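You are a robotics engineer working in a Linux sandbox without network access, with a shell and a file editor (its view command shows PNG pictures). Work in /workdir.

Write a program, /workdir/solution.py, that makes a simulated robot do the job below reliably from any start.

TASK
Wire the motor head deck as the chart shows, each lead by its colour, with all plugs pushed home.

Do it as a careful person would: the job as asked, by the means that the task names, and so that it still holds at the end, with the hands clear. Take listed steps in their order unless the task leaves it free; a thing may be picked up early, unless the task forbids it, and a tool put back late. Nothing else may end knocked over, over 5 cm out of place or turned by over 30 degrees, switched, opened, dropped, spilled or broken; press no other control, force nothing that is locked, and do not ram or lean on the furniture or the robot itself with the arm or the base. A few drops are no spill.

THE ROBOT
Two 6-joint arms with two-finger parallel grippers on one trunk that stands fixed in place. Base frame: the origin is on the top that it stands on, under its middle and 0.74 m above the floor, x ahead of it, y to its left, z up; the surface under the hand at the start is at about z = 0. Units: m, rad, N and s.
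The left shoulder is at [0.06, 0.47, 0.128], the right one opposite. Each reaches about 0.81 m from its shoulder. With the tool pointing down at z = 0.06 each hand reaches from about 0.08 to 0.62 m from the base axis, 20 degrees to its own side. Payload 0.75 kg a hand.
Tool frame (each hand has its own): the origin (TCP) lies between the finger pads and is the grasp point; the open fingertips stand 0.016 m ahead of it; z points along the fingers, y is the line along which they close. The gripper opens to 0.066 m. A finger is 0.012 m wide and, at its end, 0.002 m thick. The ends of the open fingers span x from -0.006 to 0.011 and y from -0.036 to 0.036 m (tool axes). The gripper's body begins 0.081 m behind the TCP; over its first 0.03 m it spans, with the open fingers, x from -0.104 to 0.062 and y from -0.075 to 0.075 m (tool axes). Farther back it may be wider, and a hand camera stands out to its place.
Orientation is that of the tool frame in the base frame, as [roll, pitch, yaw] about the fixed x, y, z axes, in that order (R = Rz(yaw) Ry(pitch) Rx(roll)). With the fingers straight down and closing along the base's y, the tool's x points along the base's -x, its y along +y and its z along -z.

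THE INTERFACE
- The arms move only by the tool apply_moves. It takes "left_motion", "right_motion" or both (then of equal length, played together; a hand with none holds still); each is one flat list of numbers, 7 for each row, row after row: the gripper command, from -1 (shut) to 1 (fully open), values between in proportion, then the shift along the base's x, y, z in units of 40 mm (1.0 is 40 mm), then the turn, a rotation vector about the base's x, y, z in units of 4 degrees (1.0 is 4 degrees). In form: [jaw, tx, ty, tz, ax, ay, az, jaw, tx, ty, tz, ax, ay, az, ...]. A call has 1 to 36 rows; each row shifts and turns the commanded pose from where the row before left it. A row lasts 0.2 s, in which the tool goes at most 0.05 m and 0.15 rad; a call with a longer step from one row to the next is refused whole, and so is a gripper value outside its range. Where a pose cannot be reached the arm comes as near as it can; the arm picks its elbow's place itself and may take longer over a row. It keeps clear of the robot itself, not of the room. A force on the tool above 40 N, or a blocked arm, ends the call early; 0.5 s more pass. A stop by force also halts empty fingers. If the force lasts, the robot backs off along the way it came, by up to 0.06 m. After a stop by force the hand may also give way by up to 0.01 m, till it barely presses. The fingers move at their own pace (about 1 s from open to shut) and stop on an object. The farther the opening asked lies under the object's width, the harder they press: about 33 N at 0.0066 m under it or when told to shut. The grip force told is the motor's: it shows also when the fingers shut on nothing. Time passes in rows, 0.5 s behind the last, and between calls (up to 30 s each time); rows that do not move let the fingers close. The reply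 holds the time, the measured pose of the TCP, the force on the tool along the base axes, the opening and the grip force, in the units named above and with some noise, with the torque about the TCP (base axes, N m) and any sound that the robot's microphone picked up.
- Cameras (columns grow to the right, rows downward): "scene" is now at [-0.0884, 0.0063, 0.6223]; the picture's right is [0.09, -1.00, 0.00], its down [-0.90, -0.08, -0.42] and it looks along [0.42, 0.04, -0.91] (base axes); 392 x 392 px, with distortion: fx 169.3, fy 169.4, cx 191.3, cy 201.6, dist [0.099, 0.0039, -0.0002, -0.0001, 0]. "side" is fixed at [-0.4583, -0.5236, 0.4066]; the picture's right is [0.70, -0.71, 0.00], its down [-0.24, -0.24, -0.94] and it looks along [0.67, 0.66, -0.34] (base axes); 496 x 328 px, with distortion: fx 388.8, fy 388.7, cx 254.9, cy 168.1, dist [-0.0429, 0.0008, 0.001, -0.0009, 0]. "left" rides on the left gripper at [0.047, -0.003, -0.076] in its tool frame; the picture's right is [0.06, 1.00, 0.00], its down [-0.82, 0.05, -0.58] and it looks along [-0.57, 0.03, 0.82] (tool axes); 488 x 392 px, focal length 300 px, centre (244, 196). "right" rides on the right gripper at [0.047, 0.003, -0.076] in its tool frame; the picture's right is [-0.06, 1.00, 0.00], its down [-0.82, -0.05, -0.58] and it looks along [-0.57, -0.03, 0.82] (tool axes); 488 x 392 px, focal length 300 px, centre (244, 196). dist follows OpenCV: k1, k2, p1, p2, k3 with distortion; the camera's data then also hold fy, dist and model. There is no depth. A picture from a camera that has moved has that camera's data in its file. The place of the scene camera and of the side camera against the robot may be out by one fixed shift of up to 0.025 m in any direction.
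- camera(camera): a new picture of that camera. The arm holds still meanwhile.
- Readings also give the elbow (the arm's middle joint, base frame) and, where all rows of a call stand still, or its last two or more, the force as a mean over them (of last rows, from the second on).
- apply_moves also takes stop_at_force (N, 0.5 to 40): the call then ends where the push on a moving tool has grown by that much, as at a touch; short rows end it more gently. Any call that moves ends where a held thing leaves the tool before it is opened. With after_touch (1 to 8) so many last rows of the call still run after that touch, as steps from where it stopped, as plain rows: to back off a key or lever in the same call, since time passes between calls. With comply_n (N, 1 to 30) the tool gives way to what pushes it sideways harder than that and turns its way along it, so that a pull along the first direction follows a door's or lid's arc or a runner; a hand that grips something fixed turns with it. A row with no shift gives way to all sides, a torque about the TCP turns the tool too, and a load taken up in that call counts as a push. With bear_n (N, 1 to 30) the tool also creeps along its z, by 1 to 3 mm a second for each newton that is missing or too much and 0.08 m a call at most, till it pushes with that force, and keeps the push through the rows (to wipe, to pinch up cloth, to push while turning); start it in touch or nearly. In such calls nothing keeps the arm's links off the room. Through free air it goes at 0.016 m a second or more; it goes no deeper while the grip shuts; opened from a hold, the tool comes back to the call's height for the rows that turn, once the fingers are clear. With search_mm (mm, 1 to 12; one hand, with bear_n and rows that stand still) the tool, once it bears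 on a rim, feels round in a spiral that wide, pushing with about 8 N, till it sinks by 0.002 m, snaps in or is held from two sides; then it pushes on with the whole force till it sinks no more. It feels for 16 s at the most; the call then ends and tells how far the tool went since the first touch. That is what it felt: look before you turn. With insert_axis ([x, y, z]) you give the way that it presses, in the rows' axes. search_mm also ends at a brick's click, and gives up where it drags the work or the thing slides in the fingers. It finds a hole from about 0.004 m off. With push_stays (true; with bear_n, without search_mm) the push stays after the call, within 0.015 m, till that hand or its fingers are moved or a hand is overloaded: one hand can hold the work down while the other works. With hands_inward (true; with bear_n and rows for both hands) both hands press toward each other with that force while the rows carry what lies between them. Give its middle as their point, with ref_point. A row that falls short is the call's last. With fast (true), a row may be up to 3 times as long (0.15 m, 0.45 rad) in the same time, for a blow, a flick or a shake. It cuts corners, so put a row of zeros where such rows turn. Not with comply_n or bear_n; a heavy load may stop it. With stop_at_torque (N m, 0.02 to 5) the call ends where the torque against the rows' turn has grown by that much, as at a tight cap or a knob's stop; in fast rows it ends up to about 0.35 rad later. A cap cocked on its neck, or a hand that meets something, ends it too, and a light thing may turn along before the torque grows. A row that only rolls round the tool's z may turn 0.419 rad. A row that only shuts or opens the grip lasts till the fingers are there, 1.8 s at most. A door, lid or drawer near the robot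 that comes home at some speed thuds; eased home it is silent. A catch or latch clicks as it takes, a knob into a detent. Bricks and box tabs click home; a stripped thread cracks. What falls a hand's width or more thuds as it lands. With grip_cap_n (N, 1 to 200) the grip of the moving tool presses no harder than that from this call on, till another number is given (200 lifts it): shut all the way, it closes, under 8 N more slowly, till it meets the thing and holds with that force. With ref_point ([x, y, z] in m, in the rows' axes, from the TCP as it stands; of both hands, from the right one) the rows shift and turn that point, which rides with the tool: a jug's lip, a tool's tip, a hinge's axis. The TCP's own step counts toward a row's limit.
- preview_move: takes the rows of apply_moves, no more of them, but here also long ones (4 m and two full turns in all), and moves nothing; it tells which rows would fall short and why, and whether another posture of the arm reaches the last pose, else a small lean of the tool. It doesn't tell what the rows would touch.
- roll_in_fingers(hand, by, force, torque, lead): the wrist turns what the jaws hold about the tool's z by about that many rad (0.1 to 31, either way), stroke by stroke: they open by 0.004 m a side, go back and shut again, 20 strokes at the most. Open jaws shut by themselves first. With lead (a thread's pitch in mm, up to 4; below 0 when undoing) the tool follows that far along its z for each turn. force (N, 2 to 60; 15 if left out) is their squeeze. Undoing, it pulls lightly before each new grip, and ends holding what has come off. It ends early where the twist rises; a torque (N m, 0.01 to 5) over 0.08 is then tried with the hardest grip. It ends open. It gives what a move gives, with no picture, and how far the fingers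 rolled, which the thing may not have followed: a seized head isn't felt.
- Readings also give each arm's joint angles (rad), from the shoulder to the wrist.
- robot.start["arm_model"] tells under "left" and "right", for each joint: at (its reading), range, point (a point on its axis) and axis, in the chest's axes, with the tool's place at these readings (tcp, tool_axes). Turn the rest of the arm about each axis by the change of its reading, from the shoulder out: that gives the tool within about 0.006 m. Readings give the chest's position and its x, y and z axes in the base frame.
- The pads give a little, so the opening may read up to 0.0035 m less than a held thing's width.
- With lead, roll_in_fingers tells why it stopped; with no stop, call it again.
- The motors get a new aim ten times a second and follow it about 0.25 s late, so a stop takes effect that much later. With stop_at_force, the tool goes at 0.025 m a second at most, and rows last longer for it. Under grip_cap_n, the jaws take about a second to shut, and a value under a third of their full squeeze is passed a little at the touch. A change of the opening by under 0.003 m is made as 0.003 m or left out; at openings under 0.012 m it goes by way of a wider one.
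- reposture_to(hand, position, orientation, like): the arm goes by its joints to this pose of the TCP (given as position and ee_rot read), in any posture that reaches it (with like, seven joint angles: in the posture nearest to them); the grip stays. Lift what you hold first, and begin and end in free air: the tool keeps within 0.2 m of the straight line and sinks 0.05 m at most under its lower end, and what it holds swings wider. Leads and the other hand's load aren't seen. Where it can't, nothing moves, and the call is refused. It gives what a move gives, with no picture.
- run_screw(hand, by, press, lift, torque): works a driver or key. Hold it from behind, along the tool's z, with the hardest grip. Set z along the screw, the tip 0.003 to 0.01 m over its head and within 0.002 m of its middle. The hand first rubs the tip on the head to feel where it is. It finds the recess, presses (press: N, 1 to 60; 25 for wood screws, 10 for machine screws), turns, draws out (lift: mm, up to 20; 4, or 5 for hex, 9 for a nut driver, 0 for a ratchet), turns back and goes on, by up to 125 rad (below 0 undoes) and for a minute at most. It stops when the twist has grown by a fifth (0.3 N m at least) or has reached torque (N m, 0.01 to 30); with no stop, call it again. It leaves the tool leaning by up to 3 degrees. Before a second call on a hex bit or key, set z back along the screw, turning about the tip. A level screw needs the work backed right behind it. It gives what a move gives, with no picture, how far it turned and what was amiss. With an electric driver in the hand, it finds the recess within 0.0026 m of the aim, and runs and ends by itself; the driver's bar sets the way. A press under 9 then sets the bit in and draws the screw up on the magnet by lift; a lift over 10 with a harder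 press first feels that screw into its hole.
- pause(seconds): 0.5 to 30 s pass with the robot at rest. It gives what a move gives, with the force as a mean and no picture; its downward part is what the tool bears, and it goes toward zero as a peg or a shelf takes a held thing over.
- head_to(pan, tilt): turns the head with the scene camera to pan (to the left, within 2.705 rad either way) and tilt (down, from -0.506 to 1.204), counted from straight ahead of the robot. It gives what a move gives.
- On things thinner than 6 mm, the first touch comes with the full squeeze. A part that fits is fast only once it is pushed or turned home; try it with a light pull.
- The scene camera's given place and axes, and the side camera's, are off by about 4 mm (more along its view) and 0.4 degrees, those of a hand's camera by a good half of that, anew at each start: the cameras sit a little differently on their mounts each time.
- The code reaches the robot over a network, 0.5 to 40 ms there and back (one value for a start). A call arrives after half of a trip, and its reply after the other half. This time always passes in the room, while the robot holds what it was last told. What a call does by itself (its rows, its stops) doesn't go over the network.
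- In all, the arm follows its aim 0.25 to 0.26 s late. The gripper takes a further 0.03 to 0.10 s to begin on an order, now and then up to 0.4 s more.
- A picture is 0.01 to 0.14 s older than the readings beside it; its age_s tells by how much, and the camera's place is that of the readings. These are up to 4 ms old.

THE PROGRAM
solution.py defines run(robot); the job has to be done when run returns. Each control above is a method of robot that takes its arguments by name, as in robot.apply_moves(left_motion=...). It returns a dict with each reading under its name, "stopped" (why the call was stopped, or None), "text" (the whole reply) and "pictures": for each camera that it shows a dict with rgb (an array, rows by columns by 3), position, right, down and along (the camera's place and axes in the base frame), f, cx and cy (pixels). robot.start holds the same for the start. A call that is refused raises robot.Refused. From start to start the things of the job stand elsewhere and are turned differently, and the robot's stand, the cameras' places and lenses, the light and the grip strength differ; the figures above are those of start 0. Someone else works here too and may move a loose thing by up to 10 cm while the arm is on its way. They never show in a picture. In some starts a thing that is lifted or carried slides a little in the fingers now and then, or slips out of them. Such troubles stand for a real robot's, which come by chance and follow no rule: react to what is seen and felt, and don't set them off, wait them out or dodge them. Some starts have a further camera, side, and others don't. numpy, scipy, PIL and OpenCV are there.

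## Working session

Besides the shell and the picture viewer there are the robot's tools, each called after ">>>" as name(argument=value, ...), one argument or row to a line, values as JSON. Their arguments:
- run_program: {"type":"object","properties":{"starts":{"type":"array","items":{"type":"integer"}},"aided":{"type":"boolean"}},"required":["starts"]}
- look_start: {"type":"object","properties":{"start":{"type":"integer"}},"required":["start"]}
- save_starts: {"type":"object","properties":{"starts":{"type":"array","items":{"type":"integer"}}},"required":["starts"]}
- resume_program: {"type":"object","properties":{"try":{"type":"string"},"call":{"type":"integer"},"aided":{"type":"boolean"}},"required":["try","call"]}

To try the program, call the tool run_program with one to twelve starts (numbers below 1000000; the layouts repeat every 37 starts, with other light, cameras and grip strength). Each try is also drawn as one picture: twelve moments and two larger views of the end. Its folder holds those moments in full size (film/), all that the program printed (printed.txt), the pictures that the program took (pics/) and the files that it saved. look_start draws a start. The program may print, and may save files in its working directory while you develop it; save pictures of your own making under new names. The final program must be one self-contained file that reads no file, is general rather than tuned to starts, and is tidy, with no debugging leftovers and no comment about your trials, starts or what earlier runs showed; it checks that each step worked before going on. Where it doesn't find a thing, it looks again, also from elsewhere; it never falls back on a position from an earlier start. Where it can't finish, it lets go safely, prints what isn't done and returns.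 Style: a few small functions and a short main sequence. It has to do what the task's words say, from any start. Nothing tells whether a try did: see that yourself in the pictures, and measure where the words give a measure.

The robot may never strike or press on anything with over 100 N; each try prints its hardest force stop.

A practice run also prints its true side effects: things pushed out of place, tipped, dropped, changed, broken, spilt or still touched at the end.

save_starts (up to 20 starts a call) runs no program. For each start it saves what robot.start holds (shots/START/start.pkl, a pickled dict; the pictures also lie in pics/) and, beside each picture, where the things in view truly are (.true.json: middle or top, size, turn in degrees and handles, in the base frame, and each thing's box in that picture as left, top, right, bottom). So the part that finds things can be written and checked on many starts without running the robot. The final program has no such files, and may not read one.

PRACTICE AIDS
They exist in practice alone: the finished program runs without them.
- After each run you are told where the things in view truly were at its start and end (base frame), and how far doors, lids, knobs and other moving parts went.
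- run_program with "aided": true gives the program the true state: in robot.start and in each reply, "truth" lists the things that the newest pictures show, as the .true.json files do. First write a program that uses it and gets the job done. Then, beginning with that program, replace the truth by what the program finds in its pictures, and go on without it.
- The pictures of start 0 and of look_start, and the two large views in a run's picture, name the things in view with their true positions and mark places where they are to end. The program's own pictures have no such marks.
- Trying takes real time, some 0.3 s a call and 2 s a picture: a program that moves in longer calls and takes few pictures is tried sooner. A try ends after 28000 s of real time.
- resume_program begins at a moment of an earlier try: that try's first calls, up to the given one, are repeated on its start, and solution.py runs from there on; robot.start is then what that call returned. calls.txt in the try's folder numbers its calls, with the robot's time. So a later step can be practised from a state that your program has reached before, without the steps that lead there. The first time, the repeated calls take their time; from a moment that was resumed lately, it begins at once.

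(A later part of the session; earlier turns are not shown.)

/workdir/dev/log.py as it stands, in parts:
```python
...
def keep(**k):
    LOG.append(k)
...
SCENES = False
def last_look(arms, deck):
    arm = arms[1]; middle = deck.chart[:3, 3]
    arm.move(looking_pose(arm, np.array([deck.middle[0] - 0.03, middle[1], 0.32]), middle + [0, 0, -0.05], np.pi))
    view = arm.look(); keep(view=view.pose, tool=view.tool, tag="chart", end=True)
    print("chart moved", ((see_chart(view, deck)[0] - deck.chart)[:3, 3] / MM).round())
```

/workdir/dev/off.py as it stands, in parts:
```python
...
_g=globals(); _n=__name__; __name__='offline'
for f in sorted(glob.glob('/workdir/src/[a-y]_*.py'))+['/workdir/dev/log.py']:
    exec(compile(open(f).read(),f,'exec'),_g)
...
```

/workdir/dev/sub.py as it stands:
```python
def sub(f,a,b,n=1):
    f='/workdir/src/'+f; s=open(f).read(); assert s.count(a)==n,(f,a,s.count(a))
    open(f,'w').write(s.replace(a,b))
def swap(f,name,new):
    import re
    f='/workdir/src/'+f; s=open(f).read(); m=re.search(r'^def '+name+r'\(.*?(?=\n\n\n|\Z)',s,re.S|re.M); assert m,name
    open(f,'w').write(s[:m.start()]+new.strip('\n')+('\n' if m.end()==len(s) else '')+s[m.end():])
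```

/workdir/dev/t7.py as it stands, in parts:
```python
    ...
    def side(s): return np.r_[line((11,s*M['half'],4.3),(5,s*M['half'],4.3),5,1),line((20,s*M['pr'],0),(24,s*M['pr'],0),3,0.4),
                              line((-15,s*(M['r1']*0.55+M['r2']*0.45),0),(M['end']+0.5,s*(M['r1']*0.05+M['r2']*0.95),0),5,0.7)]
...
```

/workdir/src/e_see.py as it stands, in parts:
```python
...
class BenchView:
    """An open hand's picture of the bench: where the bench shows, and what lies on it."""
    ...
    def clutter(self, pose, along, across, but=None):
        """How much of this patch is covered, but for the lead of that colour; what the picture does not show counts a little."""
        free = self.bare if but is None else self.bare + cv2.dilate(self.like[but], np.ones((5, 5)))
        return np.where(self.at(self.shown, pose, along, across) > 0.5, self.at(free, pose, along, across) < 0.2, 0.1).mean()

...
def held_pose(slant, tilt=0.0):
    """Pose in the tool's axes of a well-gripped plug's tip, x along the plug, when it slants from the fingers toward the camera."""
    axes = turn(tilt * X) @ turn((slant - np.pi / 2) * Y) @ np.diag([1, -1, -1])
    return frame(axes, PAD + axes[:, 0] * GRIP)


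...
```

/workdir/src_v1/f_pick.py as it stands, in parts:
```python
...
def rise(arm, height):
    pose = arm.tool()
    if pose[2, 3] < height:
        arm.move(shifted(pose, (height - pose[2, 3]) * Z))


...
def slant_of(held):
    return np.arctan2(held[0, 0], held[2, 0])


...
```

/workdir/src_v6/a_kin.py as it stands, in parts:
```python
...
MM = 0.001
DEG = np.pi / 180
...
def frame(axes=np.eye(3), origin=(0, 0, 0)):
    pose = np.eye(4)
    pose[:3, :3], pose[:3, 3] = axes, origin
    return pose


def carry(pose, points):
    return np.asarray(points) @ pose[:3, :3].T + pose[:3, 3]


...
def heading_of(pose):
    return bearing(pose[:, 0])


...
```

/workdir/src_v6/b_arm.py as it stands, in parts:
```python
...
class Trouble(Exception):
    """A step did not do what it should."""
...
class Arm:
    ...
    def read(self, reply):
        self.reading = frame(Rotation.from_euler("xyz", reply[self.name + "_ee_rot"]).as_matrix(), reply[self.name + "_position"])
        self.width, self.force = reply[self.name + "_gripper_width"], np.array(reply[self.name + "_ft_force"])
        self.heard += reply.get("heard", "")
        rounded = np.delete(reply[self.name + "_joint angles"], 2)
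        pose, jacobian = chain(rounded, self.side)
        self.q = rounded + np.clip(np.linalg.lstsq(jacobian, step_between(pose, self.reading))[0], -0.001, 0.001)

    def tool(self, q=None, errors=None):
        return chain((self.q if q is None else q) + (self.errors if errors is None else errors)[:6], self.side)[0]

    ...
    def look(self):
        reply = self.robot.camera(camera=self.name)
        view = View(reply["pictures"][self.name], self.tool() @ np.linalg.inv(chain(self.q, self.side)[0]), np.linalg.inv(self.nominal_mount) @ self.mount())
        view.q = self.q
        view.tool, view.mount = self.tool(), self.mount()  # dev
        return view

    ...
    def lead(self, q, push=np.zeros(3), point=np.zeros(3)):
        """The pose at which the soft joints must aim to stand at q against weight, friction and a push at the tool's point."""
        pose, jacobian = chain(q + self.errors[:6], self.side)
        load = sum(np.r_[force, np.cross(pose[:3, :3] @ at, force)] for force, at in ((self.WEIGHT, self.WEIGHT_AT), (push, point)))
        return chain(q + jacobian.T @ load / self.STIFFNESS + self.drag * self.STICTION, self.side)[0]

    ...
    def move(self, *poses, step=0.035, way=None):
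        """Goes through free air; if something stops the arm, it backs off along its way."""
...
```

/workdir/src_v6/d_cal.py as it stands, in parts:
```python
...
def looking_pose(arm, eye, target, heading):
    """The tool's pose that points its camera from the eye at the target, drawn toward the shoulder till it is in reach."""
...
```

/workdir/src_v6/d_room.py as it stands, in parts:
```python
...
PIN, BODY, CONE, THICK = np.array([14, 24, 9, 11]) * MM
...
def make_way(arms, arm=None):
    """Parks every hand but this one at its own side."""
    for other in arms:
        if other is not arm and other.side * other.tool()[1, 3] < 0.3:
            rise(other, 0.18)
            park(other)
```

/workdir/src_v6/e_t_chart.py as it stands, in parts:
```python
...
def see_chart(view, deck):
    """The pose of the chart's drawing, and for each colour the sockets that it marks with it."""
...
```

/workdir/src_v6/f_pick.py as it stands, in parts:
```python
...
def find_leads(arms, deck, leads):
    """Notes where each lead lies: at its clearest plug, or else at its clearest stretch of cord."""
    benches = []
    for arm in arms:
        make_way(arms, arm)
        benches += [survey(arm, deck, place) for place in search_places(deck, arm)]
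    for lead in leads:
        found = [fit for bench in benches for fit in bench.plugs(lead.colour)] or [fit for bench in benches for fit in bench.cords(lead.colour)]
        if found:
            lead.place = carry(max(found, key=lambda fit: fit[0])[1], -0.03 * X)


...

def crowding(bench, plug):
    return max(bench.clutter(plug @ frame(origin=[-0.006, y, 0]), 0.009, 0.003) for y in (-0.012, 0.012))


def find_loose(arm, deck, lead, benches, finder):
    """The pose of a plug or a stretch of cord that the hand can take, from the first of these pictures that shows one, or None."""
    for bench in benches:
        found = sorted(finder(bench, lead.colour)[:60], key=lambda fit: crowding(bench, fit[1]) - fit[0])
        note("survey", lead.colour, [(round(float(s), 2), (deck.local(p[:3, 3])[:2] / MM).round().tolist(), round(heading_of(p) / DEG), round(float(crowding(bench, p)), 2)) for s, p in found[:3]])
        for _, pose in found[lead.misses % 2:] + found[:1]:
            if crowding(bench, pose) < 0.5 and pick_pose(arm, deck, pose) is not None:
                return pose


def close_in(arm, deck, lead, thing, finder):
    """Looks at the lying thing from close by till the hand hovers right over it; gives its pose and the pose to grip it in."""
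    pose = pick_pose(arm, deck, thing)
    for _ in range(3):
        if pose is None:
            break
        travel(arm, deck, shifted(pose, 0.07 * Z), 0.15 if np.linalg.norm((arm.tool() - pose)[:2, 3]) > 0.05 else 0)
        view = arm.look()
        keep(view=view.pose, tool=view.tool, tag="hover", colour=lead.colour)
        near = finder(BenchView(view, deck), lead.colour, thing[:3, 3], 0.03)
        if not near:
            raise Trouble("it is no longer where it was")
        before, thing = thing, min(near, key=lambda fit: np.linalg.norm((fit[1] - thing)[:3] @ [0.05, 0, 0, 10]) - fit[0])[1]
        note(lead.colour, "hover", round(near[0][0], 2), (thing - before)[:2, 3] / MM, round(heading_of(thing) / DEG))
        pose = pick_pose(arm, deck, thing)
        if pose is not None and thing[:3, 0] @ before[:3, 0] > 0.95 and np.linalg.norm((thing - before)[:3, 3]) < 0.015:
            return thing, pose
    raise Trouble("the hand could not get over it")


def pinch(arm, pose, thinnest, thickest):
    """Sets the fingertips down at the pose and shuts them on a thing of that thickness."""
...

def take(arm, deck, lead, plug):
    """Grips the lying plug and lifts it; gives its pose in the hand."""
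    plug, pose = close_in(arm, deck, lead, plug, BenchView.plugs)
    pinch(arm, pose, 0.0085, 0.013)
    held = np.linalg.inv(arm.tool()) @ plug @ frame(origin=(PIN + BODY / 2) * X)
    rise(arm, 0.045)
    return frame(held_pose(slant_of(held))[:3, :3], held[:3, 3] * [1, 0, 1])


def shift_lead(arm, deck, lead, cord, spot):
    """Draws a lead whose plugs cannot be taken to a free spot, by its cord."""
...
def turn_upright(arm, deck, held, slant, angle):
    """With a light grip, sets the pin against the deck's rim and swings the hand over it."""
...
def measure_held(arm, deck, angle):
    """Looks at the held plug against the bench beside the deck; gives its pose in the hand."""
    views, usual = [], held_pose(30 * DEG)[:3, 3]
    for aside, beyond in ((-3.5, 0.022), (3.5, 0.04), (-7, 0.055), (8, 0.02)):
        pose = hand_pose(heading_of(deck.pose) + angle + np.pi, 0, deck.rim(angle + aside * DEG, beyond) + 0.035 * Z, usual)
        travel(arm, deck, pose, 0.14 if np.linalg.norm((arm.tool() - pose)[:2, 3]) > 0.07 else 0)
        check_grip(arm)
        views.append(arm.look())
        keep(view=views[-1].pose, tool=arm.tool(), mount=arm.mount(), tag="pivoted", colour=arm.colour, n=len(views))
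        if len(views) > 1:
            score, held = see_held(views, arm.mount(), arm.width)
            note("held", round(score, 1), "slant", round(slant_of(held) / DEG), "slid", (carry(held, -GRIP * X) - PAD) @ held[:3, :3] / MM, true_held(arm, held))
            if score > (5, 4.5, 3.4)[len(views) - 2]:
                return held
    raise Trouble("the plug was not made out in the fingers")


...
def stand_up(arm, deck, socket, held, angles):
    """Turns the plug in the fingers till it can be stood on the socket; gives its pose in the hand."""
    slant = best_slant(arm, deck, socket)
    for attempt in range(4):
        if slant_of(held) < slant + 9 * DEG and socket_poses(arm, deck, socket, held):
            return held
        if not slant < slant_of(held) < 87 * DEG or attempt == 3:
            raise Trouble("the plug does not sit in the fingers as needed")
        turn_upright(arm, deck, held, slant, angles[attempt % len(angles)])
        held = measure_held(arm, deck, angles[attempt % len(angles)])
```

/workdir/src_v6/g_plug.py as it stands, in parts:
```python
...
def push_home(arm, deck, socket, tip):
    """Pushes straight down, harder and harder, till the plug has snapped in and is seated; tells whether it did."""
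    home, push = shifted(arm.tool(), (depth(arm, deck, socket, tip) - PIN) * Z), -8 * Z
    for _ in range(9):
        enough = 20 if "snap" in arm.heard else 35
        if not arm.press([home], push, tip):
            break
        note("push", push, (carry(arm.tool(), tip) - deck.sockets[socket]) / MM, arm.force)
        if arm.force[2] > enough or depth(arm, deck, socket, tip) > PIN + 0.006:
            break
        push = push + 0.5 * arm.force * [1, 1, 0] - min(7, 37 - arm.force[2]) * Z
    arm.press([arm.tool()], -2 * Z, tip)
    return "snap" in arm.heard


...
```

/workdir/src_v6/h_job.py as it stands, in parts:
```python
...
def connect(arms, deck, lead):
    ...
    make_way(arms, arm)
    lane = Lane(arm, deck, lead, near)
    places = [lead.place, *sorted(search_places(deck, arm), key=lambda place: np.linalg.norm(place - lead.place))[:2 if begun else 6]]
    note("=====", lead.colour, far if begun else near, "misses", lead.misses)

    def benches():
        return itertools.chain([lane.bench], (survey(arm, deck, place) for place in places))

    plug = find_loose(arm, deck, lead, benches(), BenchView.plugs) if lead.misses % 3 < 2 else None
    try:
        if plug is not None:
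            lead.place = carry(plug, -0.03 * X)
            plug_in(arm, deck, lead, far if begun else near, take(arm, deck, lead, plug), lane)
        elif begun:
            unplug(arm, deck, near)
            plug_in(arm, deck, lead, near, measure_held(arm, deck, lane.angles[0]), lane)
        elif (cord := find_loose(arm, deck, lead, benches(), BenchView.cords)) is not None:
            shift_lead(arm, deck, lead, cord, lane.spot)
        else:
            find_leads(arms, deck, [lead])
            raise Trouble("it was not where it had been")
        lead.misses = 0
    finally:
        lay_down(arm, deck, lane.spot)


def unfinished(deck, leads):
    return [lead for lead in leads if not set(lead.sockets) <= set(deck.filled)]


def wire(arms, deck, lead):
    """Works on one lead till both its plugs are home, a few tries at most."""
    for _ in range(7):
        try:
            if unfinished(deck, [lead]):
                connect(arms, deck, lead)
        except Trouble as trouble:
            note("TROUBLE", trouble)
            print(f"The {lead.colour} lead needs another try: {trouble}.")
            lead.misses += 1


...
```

View /workdir/tmp/a.png

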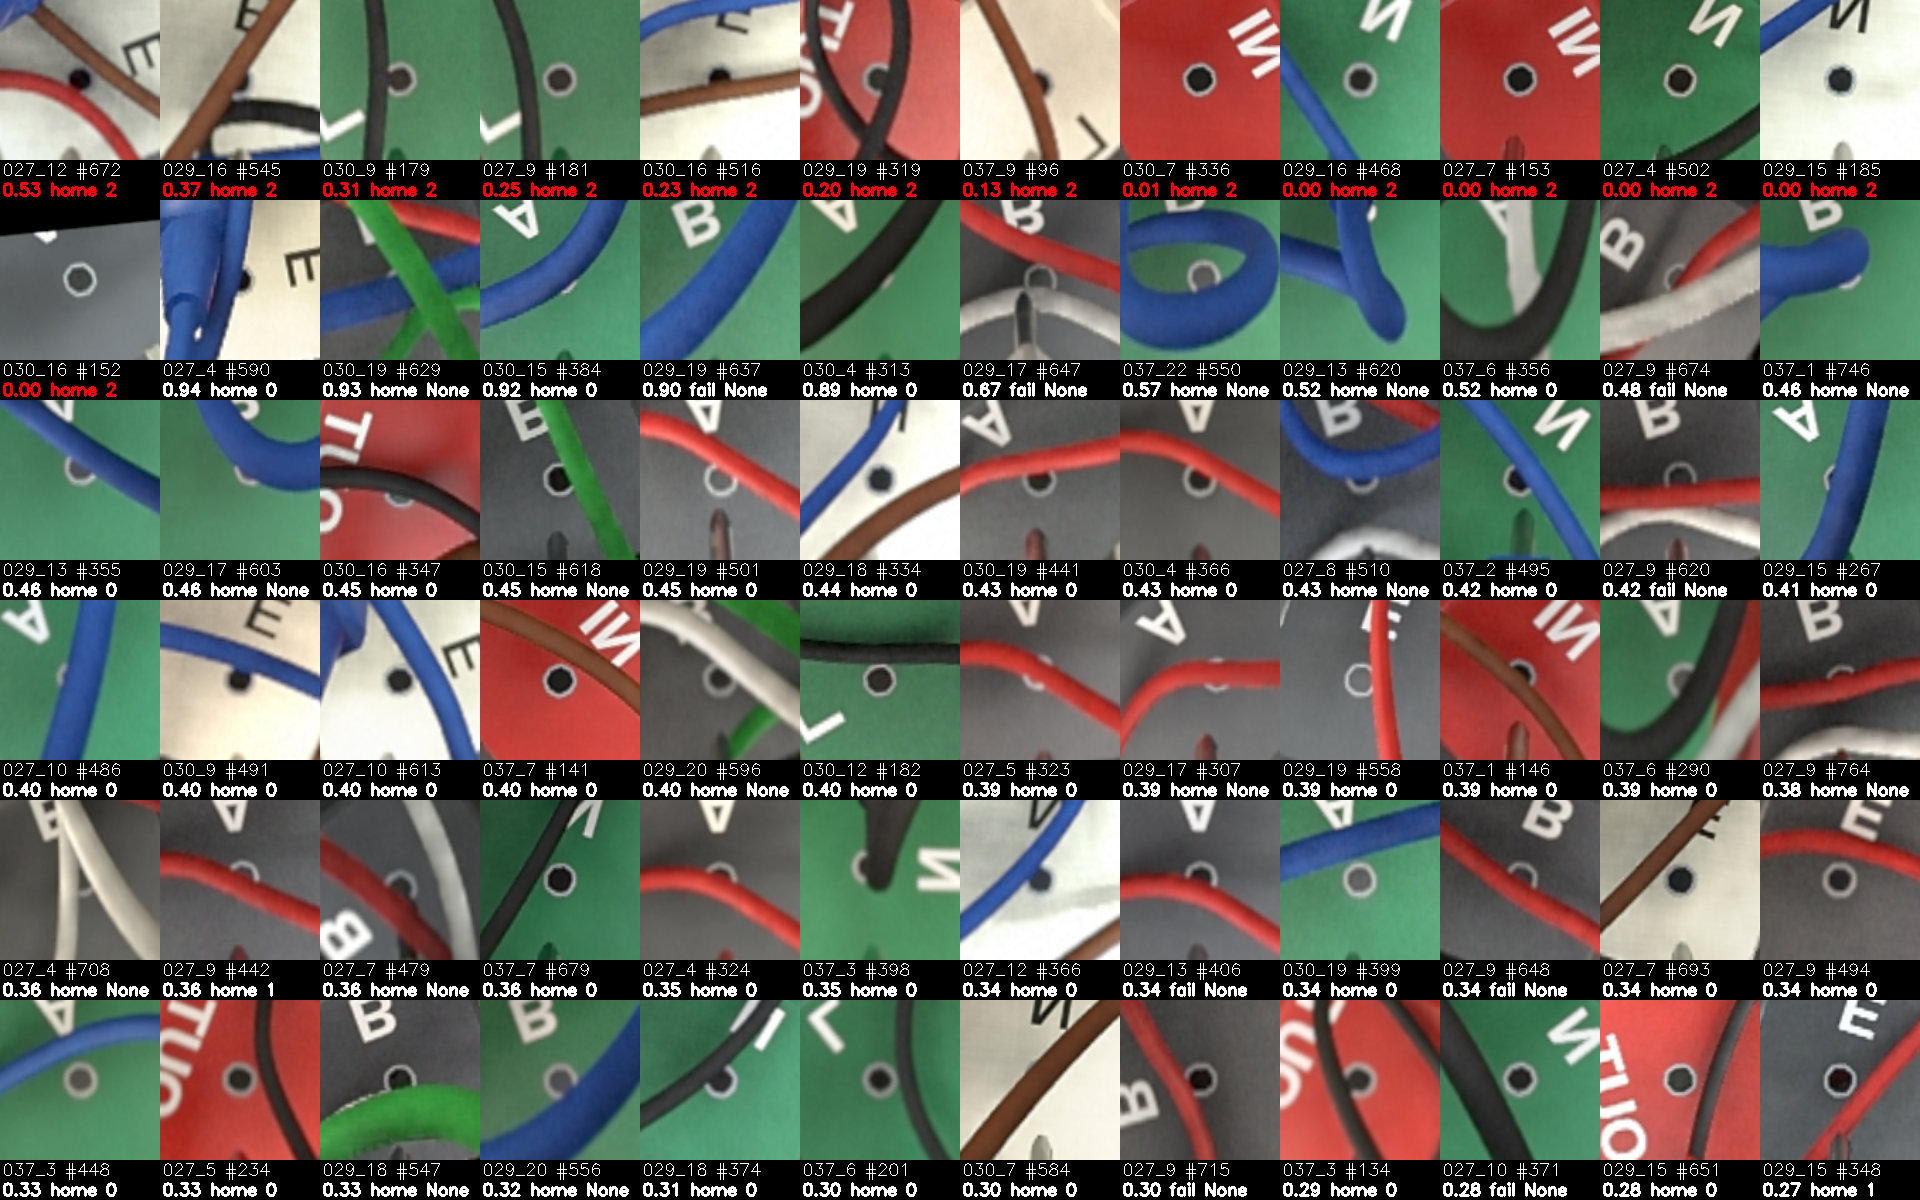

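```bash
cd /workdir/dev; python3 - <<'E'
from sub import *
swap('f_pick.py','crowding','''def crowding(bench, plug):
    """How much lies where the fingers would close on the plug, on its worse side."""
    return max(bench.clutter(plug @ frame(origin=[-0.007, y, 0]), 0.017, 0.003) for y in (-0.012, 0.012))
''')
sub('f_pick.py','if crowding(bench, pose) < 0.5 and','if crowding(bench, pose) < 0.45 and')
sub('f_pick.py','key=lambda fit: crowding(bench, fit[1]) - fit[0])','key=lambda fit: 2 * crowding(bench, fit[1]) - fit[0])')
sub('f_pick.py','''gives its pose and the pose to grip it in."""''','''gives its pose, the pose to grip it in, and its crowding."""''')
sub('f_pick.py','''        near = finder(BenchView(view, deck), lead.colour, thing[:3, 3], 0.03)
''','''        bench = BenchView(view, deck)
        near = finder(bench, lead.colour, thing[:3, 3], 0.03)
''')
sub('f_pick.py','''round(heading_of(thing) / DEG))''','''round(heading_of(thing) / DEG), "crowd", round(float(crowding(bench, thing)), 2))''')
sub('f_pick.py','''            return thing, pose
''','''            return thing, pose, crowding(bench, thing)
''')
swap('f_pick.py','take','''def take(arm, deck, lead, plug):
    """Grips the lying plug and lifts it; gives its pose in the hand."""
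    plug, pose, crowded = close_in(arm, deck, lead, plug, BenchView.plugs)
    pinch(arm, pose, 0.0085, 0.013)
    held = np.linalg.inv(arm.tool()) @ plug @ frame(origin=(PIN + BODY / 2) * X)
    rise(arm, 0.045)
    if crowded > 0.06 and lead.misses < 2:
        raise Trouble("the fingers may have caught a cord with the plug")
    return frame(held_pose(slant_of(held))[:3, :3], held[:3, 3] * [1, 0, 1])
''')
sub('f_pick.py','''        if found:
            lead.place = carry(max(found, key=lambda fit: fit[0])[1], -0.03 * X)
''','''        lead.place = carry(max(found, key=lambda fit: fit[0])[1], -0.03 * X) if found else None
''')
sub('f_pick.py','(5, 4.5, 3.4)','(5, 4.6, 3.8)')
sub('f_pick.py','if slant_of(held) < slant + 9 * DEG and','if 16 * DEG < slant_of(held) < slant + 9 * DEG and')
sub('f_pick.py','turn_upright(arm, deck, held, slant, angles[attempt % len(angles)])','turn_upright(arm, deck, held, slant - attempt * 6 * DEG, angles[attempt % len(angles)])')
sub('h_job.py','lead.misses % 3 < 2','lead.misses % 4 < 3')
sub('h_job.py','''    for _ in range(7):
        try:
            if unfinished(deck, [lead]):''','''    for _ in range(9):
        try:
            if unfinished(deck, [lead]) and lead.place is not None:''')
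E
sed -n '/^def wire_deck/,/^def run/p' ../src/h_job.py
```

```text
def wire_deck(arms, deck, leads):
    """Wires the leads, those that lie in the way beside the deck first, and comes back to any that is left."""
    for _ in range(3):
        find_leads(arms, deck, unfinished(deck, leads))
        found = [lead for lead in unfinished(deck, leads) if lead.place is not None]
        note({l.colour: (deck.local(l.place)[:2] / MM).round().tolist() for l in found})
        for lead in sorted(found, key=lambda lead: np.linalg.norm((abs(deck.local(lead.place)) - DISC_RADIUS * Y) * [0.5, 1, 0])):
            wire(arms, deck, lead)
        check_sockets(arms, deck)
        if not unfinished(deck, leads):
            return
    raise Trouble("no plug is home in " + ", ".join(name for name in SOCKETS if name not in deck.filled))


def run(robot):
```

```bash
cd /workdir/dev; python3 - <<'E'
from sub import *
sub('f_pick.py','''        lead.place = carry(max(found, key=lambda fit: fit[0])[1], -0.03 * X) if found else None
''','''        if found:
            lead.place = carry(max(found, key=lambda fit: fit[0])[1], -0.03 * X)
''')
sub('h_job.py','''            find_leads(arms, deck, [lead])
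''','''            lead.place = None
            find_leads(arms, deck, [lead])
''')
E
cd ..; python3 - <<'E'
s=open('dev/log.py').read()
i=s.index('def last_look')
s=s[:i]+'''def last_look(arms, deck):
    arm = arms[int(deck.chart[1, 3] < -0.05)]; middle = deck.chart[:3, 3]; make_way(arms, arm)
    arm.move(looking_pose(arm, np.array([deck.middle[0] - 0.03, middle[1], 0.32]), middle + [0, 0, -0.05], np.pi))
    view = arm.look(); keep(view=view.pose, tool=view.tool, tag="chart", end=True)
    print("chart moved", ((see_chart(view, deck)[0] - deck.chart)[:3, 3] / MM).round())
'''
open('dev/log.py','w').write(s)
E
./build.sh dev/log.py dev/f8.py; df -h /workdir | tail -1
```

```text
/dev/vda        252G  7.9G   74G  10% /
```

>>> run_program(
  starts=[23,6,1,42,45,47,48,50,51,55],
  aided=true,
)

```text
start 23: the program ran to its end; ended at 1026 s after 778 calls; force stops 0; side effects: none; picture: runs/038_start23/film.png
truly, at the start (base frame, m): brown lead middle [0.307, 0.214, 0.003]; brown bullet plug middle [0.221, 0.226, 0.006], turned -111.0 degrees; brown bullet plug middle [0.228, 0.187, 0.006], turned -111.0 degrees; black lead middle [0.318, -0.168, 0.002]; black bullet plug middle [0.218, -0.161, 0.006], turned -76.0 degrees; black bullet plug middle [0.245, -0.189, 0.006], turned -76.0 degrees; blue lead middle [0.377, 0.255, 0.002]; blue bullet plug middle [0.281, 0.306, 0.006], turned -110.0 degrees; blue bullet plug middle [0.288, 0.268, 0.006], turned -110.0 degrees; green lead middle [0.244, 0.34, 0.002]; green bullet plug middle [0.164, 0.381, 0.006], turned -125.0 degrees; green bullet plug middle [0.161, 0.341, 0.006], turned -125.0 degrees; red lead middle [0.248, -0.219, 0.002]; red bullet plug middle [0.139, -0.224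, 0.006], turned -79.0 degrees; red bullet plug middle [0.165, -0.254, 0.006], turned -79.0 degrees; white lead middle [0.334, -0.355, 0.002]
truly, at the end (base frame, m): brown lead middle [0.261, 0.068, 0.065]; brown bullet plug middle [0.298, 0.104, 0.05], turned -86.0 degrees; brown bullet plug middle [0.238, 0.017, 0.054], turned -138.0 degrees; black lead middle [0.26, 0.005, 0.06]; black bullet plug middle [0.308, -0.055, 0.05], turned -50.0 degrees; black bullet plug middle [0.238, -0.017, 0.054], turned -30.0 degrees; blue lead middle [0.287, -0.002, 0.062]; blue bullet plug middle [0.308, -0.089, 0.05], turned 53.0 degrees; blue bullet plug middle [0.298, 0.072, 0.05], turned -79.0 degrees; green lead middle [0.32, 0.087, 0.093]; green bullet plug middle [0.37, 0.088, 0.064], turned -99.0 degrees; green bullet plug middle [0.298, 0.04, 0.05], turned -111.0 degrees; red lead middle [0.374, -0.015, 0.082]; red bullet plug middle [0.37, 0.056, 0.064], turned -171.0 degrees; red bullet plug middle [0.354, -0.055, 0.051], turned -74.0 degrees; white lead middle [0.384, 0.008, 0.084]
chart moved [ 1. -2.  2.]
Done: every plug has snapped home as the chart shows.
wall 1789 cpu 45

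start 6: the program ran to its end; ended at 919 s after 670 calls; force stops 0; side effects: none; picture: runs/038_start6/film.png
truly, at the start (base frame, m): brown lead middle [0.271, 0.239, 0.004]; brown bullet plug middle [0.175, 0.244, 0.006], turned -87.0 degrees; brown bullet plug middle [0.194, 0.214, 0.006], turned -84.0 degrees; black lead middle [0.207, -0.141, 0.003]; black bullet plug middle [0.132, -0.073, 0.006], turned -124.0 degrees; black bullet plug middle [0.133, -0.115, 0.006], turned -123.0 degrees; blue lead middle [0.309, 0.288, 0.003]; blue bullet plug middle [0.201, 0.313, 0.006], turned -95.0 degrees; blue bullet plug middle [0.222, 0.281, 0.006], turned -99.0 degrees; green lead middle [0.377, 0.324, 0.002]; green bullet plug middle [0.292, 0.374, 0.006], turned -112.0 degrees; green bullet plug middle [0.297, 0.335, 0.006], turned -111.0 degrees; red lead middle [0.25, -0.19, 0.003]; red bullet plug middle [0.141, -0.192, 0.006], turned -81.0 degrees; red bullet plug middle [0.166, -0.222, 0.006], turned -81.0 degrees; white lead middle [0.384, -0.243, 0.002]
truly, at the end (base frame, m): brown lead middle [0.25, 0.049, 0.076]; brown bullet plug middle [0.298, 0.104, 0.05], turned -85.0 degrees; brown bullet plug middle [0.238, 0.017, 0.056], turned -48.0 degrees; black lead middle [0.266, -0.044, 0.064]; black bullet plug middle [0.238, -0.017, 0.054], turned -122.0 degrees; black bullet plug middle [0.308, -0.055, 0.05], turned 49.0 degrees; blue lead middle [0.287, -0.027, 0.089]; blue bullet plug middle [0.298, 0.072, 0.05], turned 90.0 degrees; blue bullet plug middle [0.308, -0.089, 0.05], turned -15.0 degrees; green lead middle [0.338, 0.041, 0.116]; green bullet plug middle [0.37, 0.088, 0.064], turned -100.0 degrees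; green bullet plug middle [0.298, 0.04, 0.05], turned 70.0 degrees; red lead middle [0.402, 0.001, 0.076]; red bullet plug middle [0.354, -0.055, 0.05], turned -73.0 degrees; red bullet plug middle [0.37, 0.056, 0.064], turned -30.0 degrees; white lead middle [0.369, -0.057, 0.071]
The brown lead needs another try: the fingers may have caught a cord with the plug.
chart moved [ 7.  0. -5.]
Done: every plug has snapped home as the chart shows.
wall 1618 cpu 45

start 1: the program ran to its end; ended at 1211 s after 908 calls; force stops 0; side effects: none; picture: runs/038_start1/film.png
truly, at the start (base frame, m): brown lead middle [0.319, 0.269, 0.002]; brown bullet plug middle [0.222, 0.266, 0.006], turned -86.0 degrees; brown bullet plug middle [0.245, 0.234, 0.006], turned -86.0 degrees; black lead middle [0.243, -0.133, 0.003]; black bullet plug middle [0.16, -0.08, 0.006], turned -114.0 degrees; black bullet plug middle [0.164, -0.119, 0.006], turned -114.0 degrees; blue lead middle [0.289, 0.441, 0.006]; blue bullet plug middle [0.199, 0.385, 0.006], turned -55.0 degrees; blue bullet plug middle [0.235, 0.369, 0.006], turned -55.0 degrees; green lead middle [0.366, 0.439, 0.002]; green bullet plug middle [0.297, 0.509, 0.006], turned -126.0 degrees; green bullet plug middle [0.293, 0.47, 0.006], turned -126.0 degrees; red lead middle [0.313, -0.148, 0.002]; red bullet plug middle [0.212, -0.189, 0.006], turned -59.0 degrees; red bullet plug middle [0.246, -0.209, 0.006], turned -60.0 degrees; white lead middle [0.247, -0.3, 0.002]
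truly, at the end (base frame, m): brown lead middle [0.25, 0.148, 0.076]; brown bullet plug middle [0.298, 0.204, 0.05], turned -87.0 degrees; brown bullet plug middle [0.239, 0.117, 0.055], turned 2.0 degrees; black lead middle [0.269, 0.044, 0.056]; black bullet plug middle [0.308, 0.045, 0.05], turned 55.0 degrees; black bullet plug middle [0.238, 0.083, 0.054], turned -15.0 degrees; blue lead middle [0.329, 0.086, 0.053]; blue bullet plug middle [0.308, 0.011, 0.05], turned 168.0 degrees; blue bullet plug middle [0.298, 0.172, 0.05], turned -83.0 degrees; green lead middle [0.32, 0.141, 0.089]; green bullet plug middle [0.37, 0.188, 0.064], turned -62.0 degrees; green bullet plug middle [0.298, 0.14, 0.05], turned 31.0 degrees; red lead middle [0.379, 0.097, 0.06]; red bullet plug middle [0.37, 0.156, 0.064], turned -57.0 degrees; red bullet plug middle [0.354, 0.045, 0.05], turned -68.0 degrees; white lead middle [0.388, 0.108, 0.092]
The black lead needs another try: the fingers may have caught a cord with the plug.
The red lead needs another try: the plug does not sit in the fingers as needed.
chart moved [0. 0. 0.]
Done: every plug has snapped home as the chart shows.
wall 2086 cpu 49

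start 42: the program ran to its end; ended at 918 s after 638 calls; force stops 0; side effects: none; picture: runs/038_start42/film.png
truly, at the start (base frame, m): brown lead middle [0.272, 0.248, 0.003]; brown bullet plug middle [0.173, 0.247, 0.006], turned -85.0 degrees; brown bullet plug middle [0.198, 0.221, 0.006], turned -82.0 degrees; black lead middle [0.241, -0.139, 0.003]; black bullet plug middle [0.15, -0.098, 0.006], turned -91.0 degrees; black bullet plug middle [0.17, -0.132, 0.006], turned -91.0 degrees; blue lead middle [0.261, 0.285, 0.003]; blue bullet plug middle [0.162, 0.329, 0.006], turned -104.0 degrees; blue bullet plug middle [0.171, 0.292, 0.006], turned -103.0 degrees; green lead middle [0.361, 0.334, 0.002]; green bullet plug middle [0.292, 0.405, 0.006], turned -127.0 degrees; green bullet plug middle [0.288, 0.366, 0.006], turned -127.0 degrees; red lead middle [0.257, -0.2, 0.002]; red bullet plug middle [0.153, -0.232, 0.006], turned -65.0 degrees; red bullet plug middle [0.186, -0.254, 0.006], turned -65.0 degrees; white lead middle [0.449, -0.33, 0.002]
truly, at the end (base frame, m): brown lead middle [0.239, 0.046, 0.063]; brown bullet plug middle [0.298, 0.104, 0.05], turned -75.0 degrees; brown bullet plug middle [0.238, 0.017, 0.054], turned -48.0 degrees; black lead middle [0.294, -0.015, 0.059]; black bullet plug middle [0.238, -0.017, 0.054], turned -30.0 degrees; black bullet plug middle [0.308, -0.055, 0.05], turned -51.0 degrees; blue lead middle [0.284, -0.03, 0.066]; blue bullet plug middle [0.298, 0.072, 0.05], turned -77.0 degrees; blue bullet plug middle [0.308, -0.089, 0.05], turned -16.0 degrees; green lead middle [0.348, 0.038, 0.094]; green bullet plug middle [0.37, 0.088, 0.064], turned -102.0 degrees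; green bullet plug middle [0.298, 0.04, 0.05], turned 24.0 degrees; red lead middle [0.388, 0.033, 0.063]; red bullet plug middle [0.354, -0.055, 0.05], turned -75.0 degrees; red bullet plug middle [0.37, 0.056, 0.064], turned -36.0 degrees; white lead middle [0.383, 0.009, 0.083]
The brown lead needs another try: the fingers may have caught a cord with the plug.
chart moved [0. 0. 0.]
Done: every plug has snapped home as the chart shows.
wall 1611 cpu 46

start 45: the program ran to its end; ended at 1281 s after 908 calls; force stops 1, the hardest at 41 N; side effects: none; picture: runs/038_start45/film.png
truly, at the start (base frame, m): brown lead middle [0.377, 0.223, 0.002]; brown bullet plug middle [0.28, 0.244, 0.006], turned -93.0 degrees; brown bullet plug middle [0.298, 0.209, 0.006], turned -93.0 degrees; black lead middle [0.225, -0.178, 0.002]; black bullet plug middle [0.142, -0.125, 0.006], turned -113.0 degrees; black bullet plug middle [0.147, -0.164, 0.006], turned -113.0 degrees; blue lead middle [0.38, 0.295, 0.002]; blue bullet plug middle [0.272, 0.31, 0.006], turned -90.0 degrees; blue bullet plug middle [0.292, 0.276, 0.006], turned -90.0 degrees; green lead middle [0.21, 0.315, 0.002]; green bullet plug middle [0.116, 0.309, 0.006], turned -87.0 degrees; green bullet plug middle [0.137, 0.276, 0.006], turned -87.0 degrees; red lead middle [0.338, -0.233, 0.002]; red bullet plug middle [0.228, -0.232, 0.006], turned -82.0 degrees; red bullet plug middle [0.253, -0.263, 0.006], turned -82.0 degrees; white lead middle [0.219, -0.269, 0.002]
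truly, at the end (base frame, m): brown lead middle [0.286, 0.038, 0.058]; brown bullet plug middle [0.238, 0.017, 0.054], turned 176.0 degrees; brown bullet plug middle [0.298, 0.104, 0.05], turned -76.0 degrees; black lead middle [0.263, -0.039, 0.06]; black bullet plug middle [0.238, -0.017, 0.054], turned 158.0 degrees; black bullet plug middle [0.308, -0.055, 0.05], turned 38.0 degrees; blue lead middle [0.302, 0.004, 0.076]; blue bullet plug middle [0.308, -0.089, 0.05], turned 74.0 degrees; blue bullet plug middle [0.298, 0.072, 0.05], turned -78.0 degrees; green lead middle [0.341, 0.086, 0.059]; green bullet plug middle [0.298, 0.04, 0.05], turned -149.0 degrees; green bullet plug middle [0.37, 0.088, 0.064], turned -100.0 degrees; red lead middle [0.382, 0.043, 0.084]; red bullet plug middle [0.354, -0.055, 0.05], turned -72.0 degrees; red bullet plug middle [0.37, 0.056, 0.064], turned -71.0 degrees; white lead middle [0.388, 0.005, 0.082]
The black lead needs another try: the plug did not go into SWITCH OUT.
The black lead needs another try: the fingers may have caught a cord with the plug.
The black lead needs another try: the plug was not made out in the fingers.
The green lead needs another try: the fingers may have caught a cord with the plug.
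chart moved [0. 0. 0.]
Done: every plug has snapped home as the chart shows.
wall 2254 cpu 52

start 47: the program ran to its end; ended at 938 s after 688 calls; force stops 0; side effects: none; picture: runs/038_start47/film.png
truly, at the start (base frame, m): brown lead middle [0.393, 0.144, 0.002]; brown bullet plug middle [0.302, 0.182, 0.006], turned -104.0 degrees; brown bullet plug middle [0.313, 0.144, 0.006], turned -104.0 degrees; black lead middle [0.195, -0.235, 0.002]; black bullet plug middle [0.097, -0.248, 0.006], turned -73.0 degrees; black bullet plug middle [0.126, -0.275, 0.006], turned -73.0 degrees; blue lead middle [0.286, 0.238, 0.002]; blue bullet plug middle [0.177, 0.25, 0.006], turned -88.0 degrees; blue bullet plug middle [0.198, 0.217, 0.006], turned -88.0 degrees; green lead middle [0.35, 0.348, 0.002]; green bullet plug middle [0.255, 0.376, 0.006], turned -97.0 degrees; green bullet plug middle [0.271, 0.34, 0.006], turned -97.0 degrees; red lead middle [0.285, -0.366, 0.002]; red bullet plug middle [0.186, -0.32, 0.006], turned -107.0 degrees; red bullet plug middle [0.196, -0.358, 0.006], turned -107.0 degrees; white lead middle [0.296, -0.464, 0.002]
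truly, at the end (base frame, m): brown lead middle [0.211, -0.009, 0.068]; brown bullet plug middle [0.188, -0.033, 0.054], turned 179.0 degrees; brown bullet plug middle [0.248, 0.054, 0.05], turned -85.0 degrees; black lead middle [0.194, -0.069, 0.064]; black bullet plug middle [0.258, -0.105, 0.05], turned 50.0 degrees; black bullet plug middle [0.188, -0.067, 0.054], turned 71.0 degrees; blue lead middle [0.245, -0.032, 0.069]; blue bullet plug middle [0.258, -0.139, 0.05], turned 139.0 degrees; blue bullet plug middle [0.248, 0.022, 0.05], turned -85.0 degrees; green lead middle [0.267, -0.008, 0.09]; green bullet plug middle [0.32, 0.038, 0.064], turned -97.0 degrees; green bullet plug middle [0.248, -0.01, 0.05], turned 27.0 degrees; red lead middle [0.333, -0.008, 0.084]; red bullet plug middle [0.304, -0.105, 0.05], turned -71.0 degrees; red bullet plug middle [0.32, 0.006, 0.064], turned -44.0 degrees; white lead middle [0.338, -0.044, 0.081]
chart moved [-1.  0. -2.]
Done: every plug has snapped home as the chart shows.
wall 1632 cpu 45

start 48: the program ran to its end; ended at 1112 s after 809 calls; force stops 1, the hardest at 40 N; side effects: none; picture: runs/038_start48/film.png
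truly, at the start (base frame, m): brown lead middle [0.349, 0.345, 0.002]; brown bullet plug middle [0.257, 0.31, 0.006], turned -60.0 degrees; brown bullet plug middle [0.291, 0.29, 0.006], turned -60.0 degrees; black lead middle [0.335, -0.132, 0.002]; black bullet plug middle [0.266, -0.06, 0.006], turned -127.0 degrees; black bullet plug middle [0.261, -0.099, 0.006], turned -127.0 degrees; blue lead middle [0.224, 0.293, 0.005]; blue bullet plug middle [0.122, 0.315, 0.006], turned -97.0 degrees; blue bullet plug middle [0.138, 0.279, 0.006], turned -97.0 degrees; green lead middle [0.349, 0.44, 0.002]; green bullet plug middle [0.256, 0.472, 0.006], turned -100.0 degrees; green bullet plug middle [0.269, 0.435, 0.006], turned -100.0 degrees; red lead middle [0.436, -0.221, 0.002]; red bullet plug middle [0.333, -0.185, 0.006], turned -101.0 degrees; red bullet plug middle [0.346, -0.222, 0.006], turned -101.0 degrees; white lead middle [0.248, -0.27, 0.002]
truly, at the end (base frame, m): brown lead middle [0.285, 0.135, 0.06]; brown bullet plug middle [0.298, 0.204, 0.05], turned -129.0 degrees; brown bullet plug middle [0.238, 0.117, 0.054], turned -45.0 degrees; black lead middle [0.3, 0.097, 0.068]; black bullet plug middle [0.238, 0.083, 0.054], turned -63.0 degrees; black bullet plug middle [0.308, 0.045, 0.05], turned 44.0 degrees; blue lead middle [0.329, 0.068, 0.056]; blue bullet plug middle [0.308, 0.011, 0.05], turned -104.0 degrees; blue bullet plug middle [0.298, 0.172, 0.05], turned -85.0 degrees; green lead middle [0.346, 0.198, 0.09]; green bullet plug middle [0.298, 0.14, 0.05], turned -154.0 degrees; green bullet plug middle [0.37, 0.188, 0.064], turned -103.0 degrees; red lead middle [0.387, 0.137, 0.067]; red bullet plug middle [0.354, 0.045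, 0.05], turned -68.0 degrees; red bullet plug middle [0.37, 0.156, 0.064], turned 0.0 degrees; white lead middle [0.388, 0.103, 0.082]
The brown lead needs another try: the fingers may have caught a cord with the plug.
The brown lead needs another try: the fingers may have caught a cord with the plug.
The red lead needs another try: the plug does not sit in the fingers as needed.
chart moved [1. 2. 0.]
Done: every plug has snapped home as the chart shows.
wall 1857 cpu 50

start 50: the program ran to its end; ended at 973 s after 694 calls; force stops 0; side effects: none; picture: runs/038_start50/film.png
truly, at the start (base frame, m): brown lead middle [0.41, 0.181, 0.002]; brown bullet plug middle [0.311, 0.181, 0.006], turned -81.0 degrees; brown bullet plug middle [0.336, 0.151, 0.006], turned -81.0 degrees; black lead middle [0.191, -0.188, 0.002]; black bullet plug middle [0.101, -0.145, 0.006], turned -91.0 degrees; black bullet plug middle [0.121, -0.18, 0.006], turned -91.0 degrees; blue lead middle [0.262, 0.14, 0.002]; blue bullet plug middle [0.157, 0.17, 0.006], turned -98.0 degrees; blue bullet plug middle [0.172, 0.134, 0.006], turned -98.0 degrees; green lead middle [0.254, 0.245, 0.002]; green bullet plug middle [0.161, 0.278, 0.006], turned -100.0 degrees; green bullet plug middle [0.174, 0.241, 0.006], turned -100.0 degrees; red lead middle [0.204, -0.289, 0.002]; red bullet plug middle [0.097, -0.31, 0.006], turned -71.0 degrees; red bullet plug middle [0.127, -0.336, 0.006], turned -71.0 degrees; white lead middle [0.382, -0.428, 0.002]
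truly, at the end (base frame, m): brown lead middle [0.187, -0.001, 0.074]; brown bullet plug middle [0.248, 0.054, 0.05], turned -84.0 degrees; brown bullet plug middle [0.188, -0.033, 0.054], turned -45.0 degrees; black lead middle [0.218, -0.058, 0.075]; black bullet plug middle [0.258, -0.105, 0.053], turned -70.0 degrees; black bullet plug middle [0.188, -0.067, 0.054], turned 162.0 degrees; blue lead middle [0.248, -0.047, 0.055]; blue bullet plug middle [0.248, 0.022, 0.05], turned 134.0 degrees; blue bullet plug middle [0.258, -0.139, 0.05], turned 37.0 degrees; green lead middle [0.294, 0.05, 0.087]; green bullet plug middle [0.248, -0.01, 0.05], turned -153.0 degrees; green bullet plug middle [0.32, 0.038, 0.064], turned -98.0 degrees; red lead middle [0.336, -0.015, 0.066]; red bullet plug middle [0.304, -0.105, 0.05], turned -73.0 degrees; red bullet plug middle [0.32, 0.006, 0.064], turned -47.0 degrees; white lead middle [0.337, -0.043, 0.081]
The black lead needs another try: the plug was not made out in the fingers.
chart moved [ 1. -0.  2.]
Done: every plug has snapped home as the chart shows.
wall 1738 cpu 46

start 51: the program ran to its end; ended at 894 s after 630 calls; force stops 0; side effects: none; picture: runs/038_start51/film.png
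truly, at the start (base frame, m): brown lead middle [0.316, 0.273, 0.002]; brown bullet plug middle [0.224, 0.237, 0.006], turned -60.0 degrees; brown bullet plug middle [0.258, 0.218, 0.006], turned -60.0 degrees; black lead middle [0.15, -0.146, 0.005]; black bullet plug middle [0.065, -0.094, 0.006], turned -96.0 degrees; black bullet plug middle [0.082, -0.129, 0.006], turned -96.0 degrees; blue lead middle [0.218, 0.279, 0.002]; blue bullet plug middle [0.118, 0.299, 0.006], turned -108.0 degrees; blue bullet plug middle [0.127, 0.26, 0.006], turned -108.0 degrees; green lead middle [0.282, 0.492, 0.002]; green bullet plug middle [0.188, 0.459, 0.006], turned -62.0 degrees; green bullet plug middle [0.222, 0.439, 0.006], turned -62.0 degrees; red lead middle [0.266, -0.116, 0.002]; red bullet plug middle [0.155, -0.112, 0.006], turned -72.0 degrees; red bullet plug middle [0.184, -0.139, 0.006], turned -72.0 degrees; white lead middle [0.207, -0.325, 0.002]
truly, at the end (base frame, m): brown lead middle [0.234, 0.085, 0.066]; brown bullet plug middle [0.188, 0.067, 0.054], turned -179.0 degrees; brown bullet plug middle [0.248, 0.154, 0.05], turned -130.0 degrees; black lead middle [0.229, -0.012, 0.059]; black bullet plug middle [0.258, -0.005, 0.05], turned -80.0 degrees; black bullet plug middle [0.188, 0.033, 0.054], turned -22.0 degrees; blue lead middle [0.246, 0.058, 0.081]; blue bullet plug middle [0.248, 0.122, 0.05], turned -81.0 degrees; blue bullet plug middle [0.258, -0.039, 0.05], turned -97.0 degrees; green lead middle [0.295, 0.149, 0.087]; green bullet plug middle [0.248, 0.09, 0.05], turned -166.0 degrees; green bullet plug middle [0.32, 0.138, 0.064], turned -102.0 degrees; red lead middle [0.34, 0.085, 0.067]; red bullet plug middle [0.304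, -0.005, 0.05], turned -65.0 degrees; red bullet plug middle [0.32, 0.106, 0.064], turned -53.0 degrees; white lead middle [0.328, 0.06, 0.084]
The red lead needs another try: the fingers may have caught a cord with the plug.
chart moved [0. 0. 0.]
Done: every plug has snapped home as the chart shows.
wall 1593 cpu 44

start 55: the program ran to its end; ended at 1192 s after 846 calls; force stops 0; side effects: none; picture: runs/038_start55/film.png
truly, at the start (base frame, m): brown lead middle [0.306, 0.13, 0.002]; brown bullet plug middle [0.21, 0.154, 0.006], turned -95.0 degrees; brown bullet plug middle [0.227, 0.119, 0.006], turned -95.0 degrees; black lead middle [0.364, -0.207, 0.009]; black bullet plug middle [0.273, -0.238, 0.006], turned -66.0 degrees; black bullet plug middle [0.305, -0.261, 0.006], turned -66.0 degrees; blue lead middle [0.212, 0.218, 0.002]; blue bullet plug middle [0.103, 0.225, 0.006], turned -85.0 degrees; blue bullet plug middle [0.126, 0.193, 0.006], turned -85.0 degrees; green lead middle [0.342, 0.29, 0.002]; green bullet plug middle [0.251, 0.328, 0.006], turned -104.0 degrees; green bullet plug middle [0.262, 0.291, 0.006], turned -104.0 degrees; red lead middle [0.297, -0.272, 0.002]; red bullet plug middle [0.195, -0.311, 0.006], turned -61.0 degrees; red bullet plug middle [0.229, -0.331, 0.006], turned -61.0 degrees; white lead middle [0.379, -0.439, 0.002]
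truly, at the end (base frame, m): brown lead middle [0.199, -0.012, 0.061]; brown bullet plug middle [0.248, 0.054, 0.05], turned 146.0 degrees; brown bullet plug middle [0.188, -0.033, 0.056], turned -90.0 degrees; black lead middle [0.229, -0.11, 0.062]; black bullet plug middle [0.258, -0.105, 0.05], turned 44.0 degrees; black bullet plug middle [0.188, -0.067, 0.054], turned -25.0 degrees; blue lead middle [0.249, -0.034, 0.068]; blue bullet plug middle [0.258, -0.139, 0.052], turned 139.0 degrees; blue bullet plug middle [0.248, 0.022, 0.05], turned -86.0 degrees; green lead middle [0.299, 0.0, 0.108]; green bullet plug middle [0.32, 0.038, 0.064], turned -97.0 degrees; green bullet plug middle [0.248, -0.01, 0.05], turned 26.0 degrees; red lead middle [0.294, -0.018, 0.061]; red bullet plug middle [0.304, -0.105, 0.05], turned -72.0 degrees; red bullet plug middle [0.32, 0.006, 0.064], turned 64.0 degrees; white lead middle [0.337, -0.043, 0.081]
The blue lead needs another try: the plug does not sit in the fingers as needed.
The blue lead needs another try: the plug does not sit in the fingers as needed.
The blue lead needs another try: the plug slipped out of the fingers.
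The blue lead needs another try: the plug does not sit in the fingers as needed.
chart moved [1. 4. 0.]
Done: every plug has snapped home as the chart shows.
wall 2039 cpu 49
```

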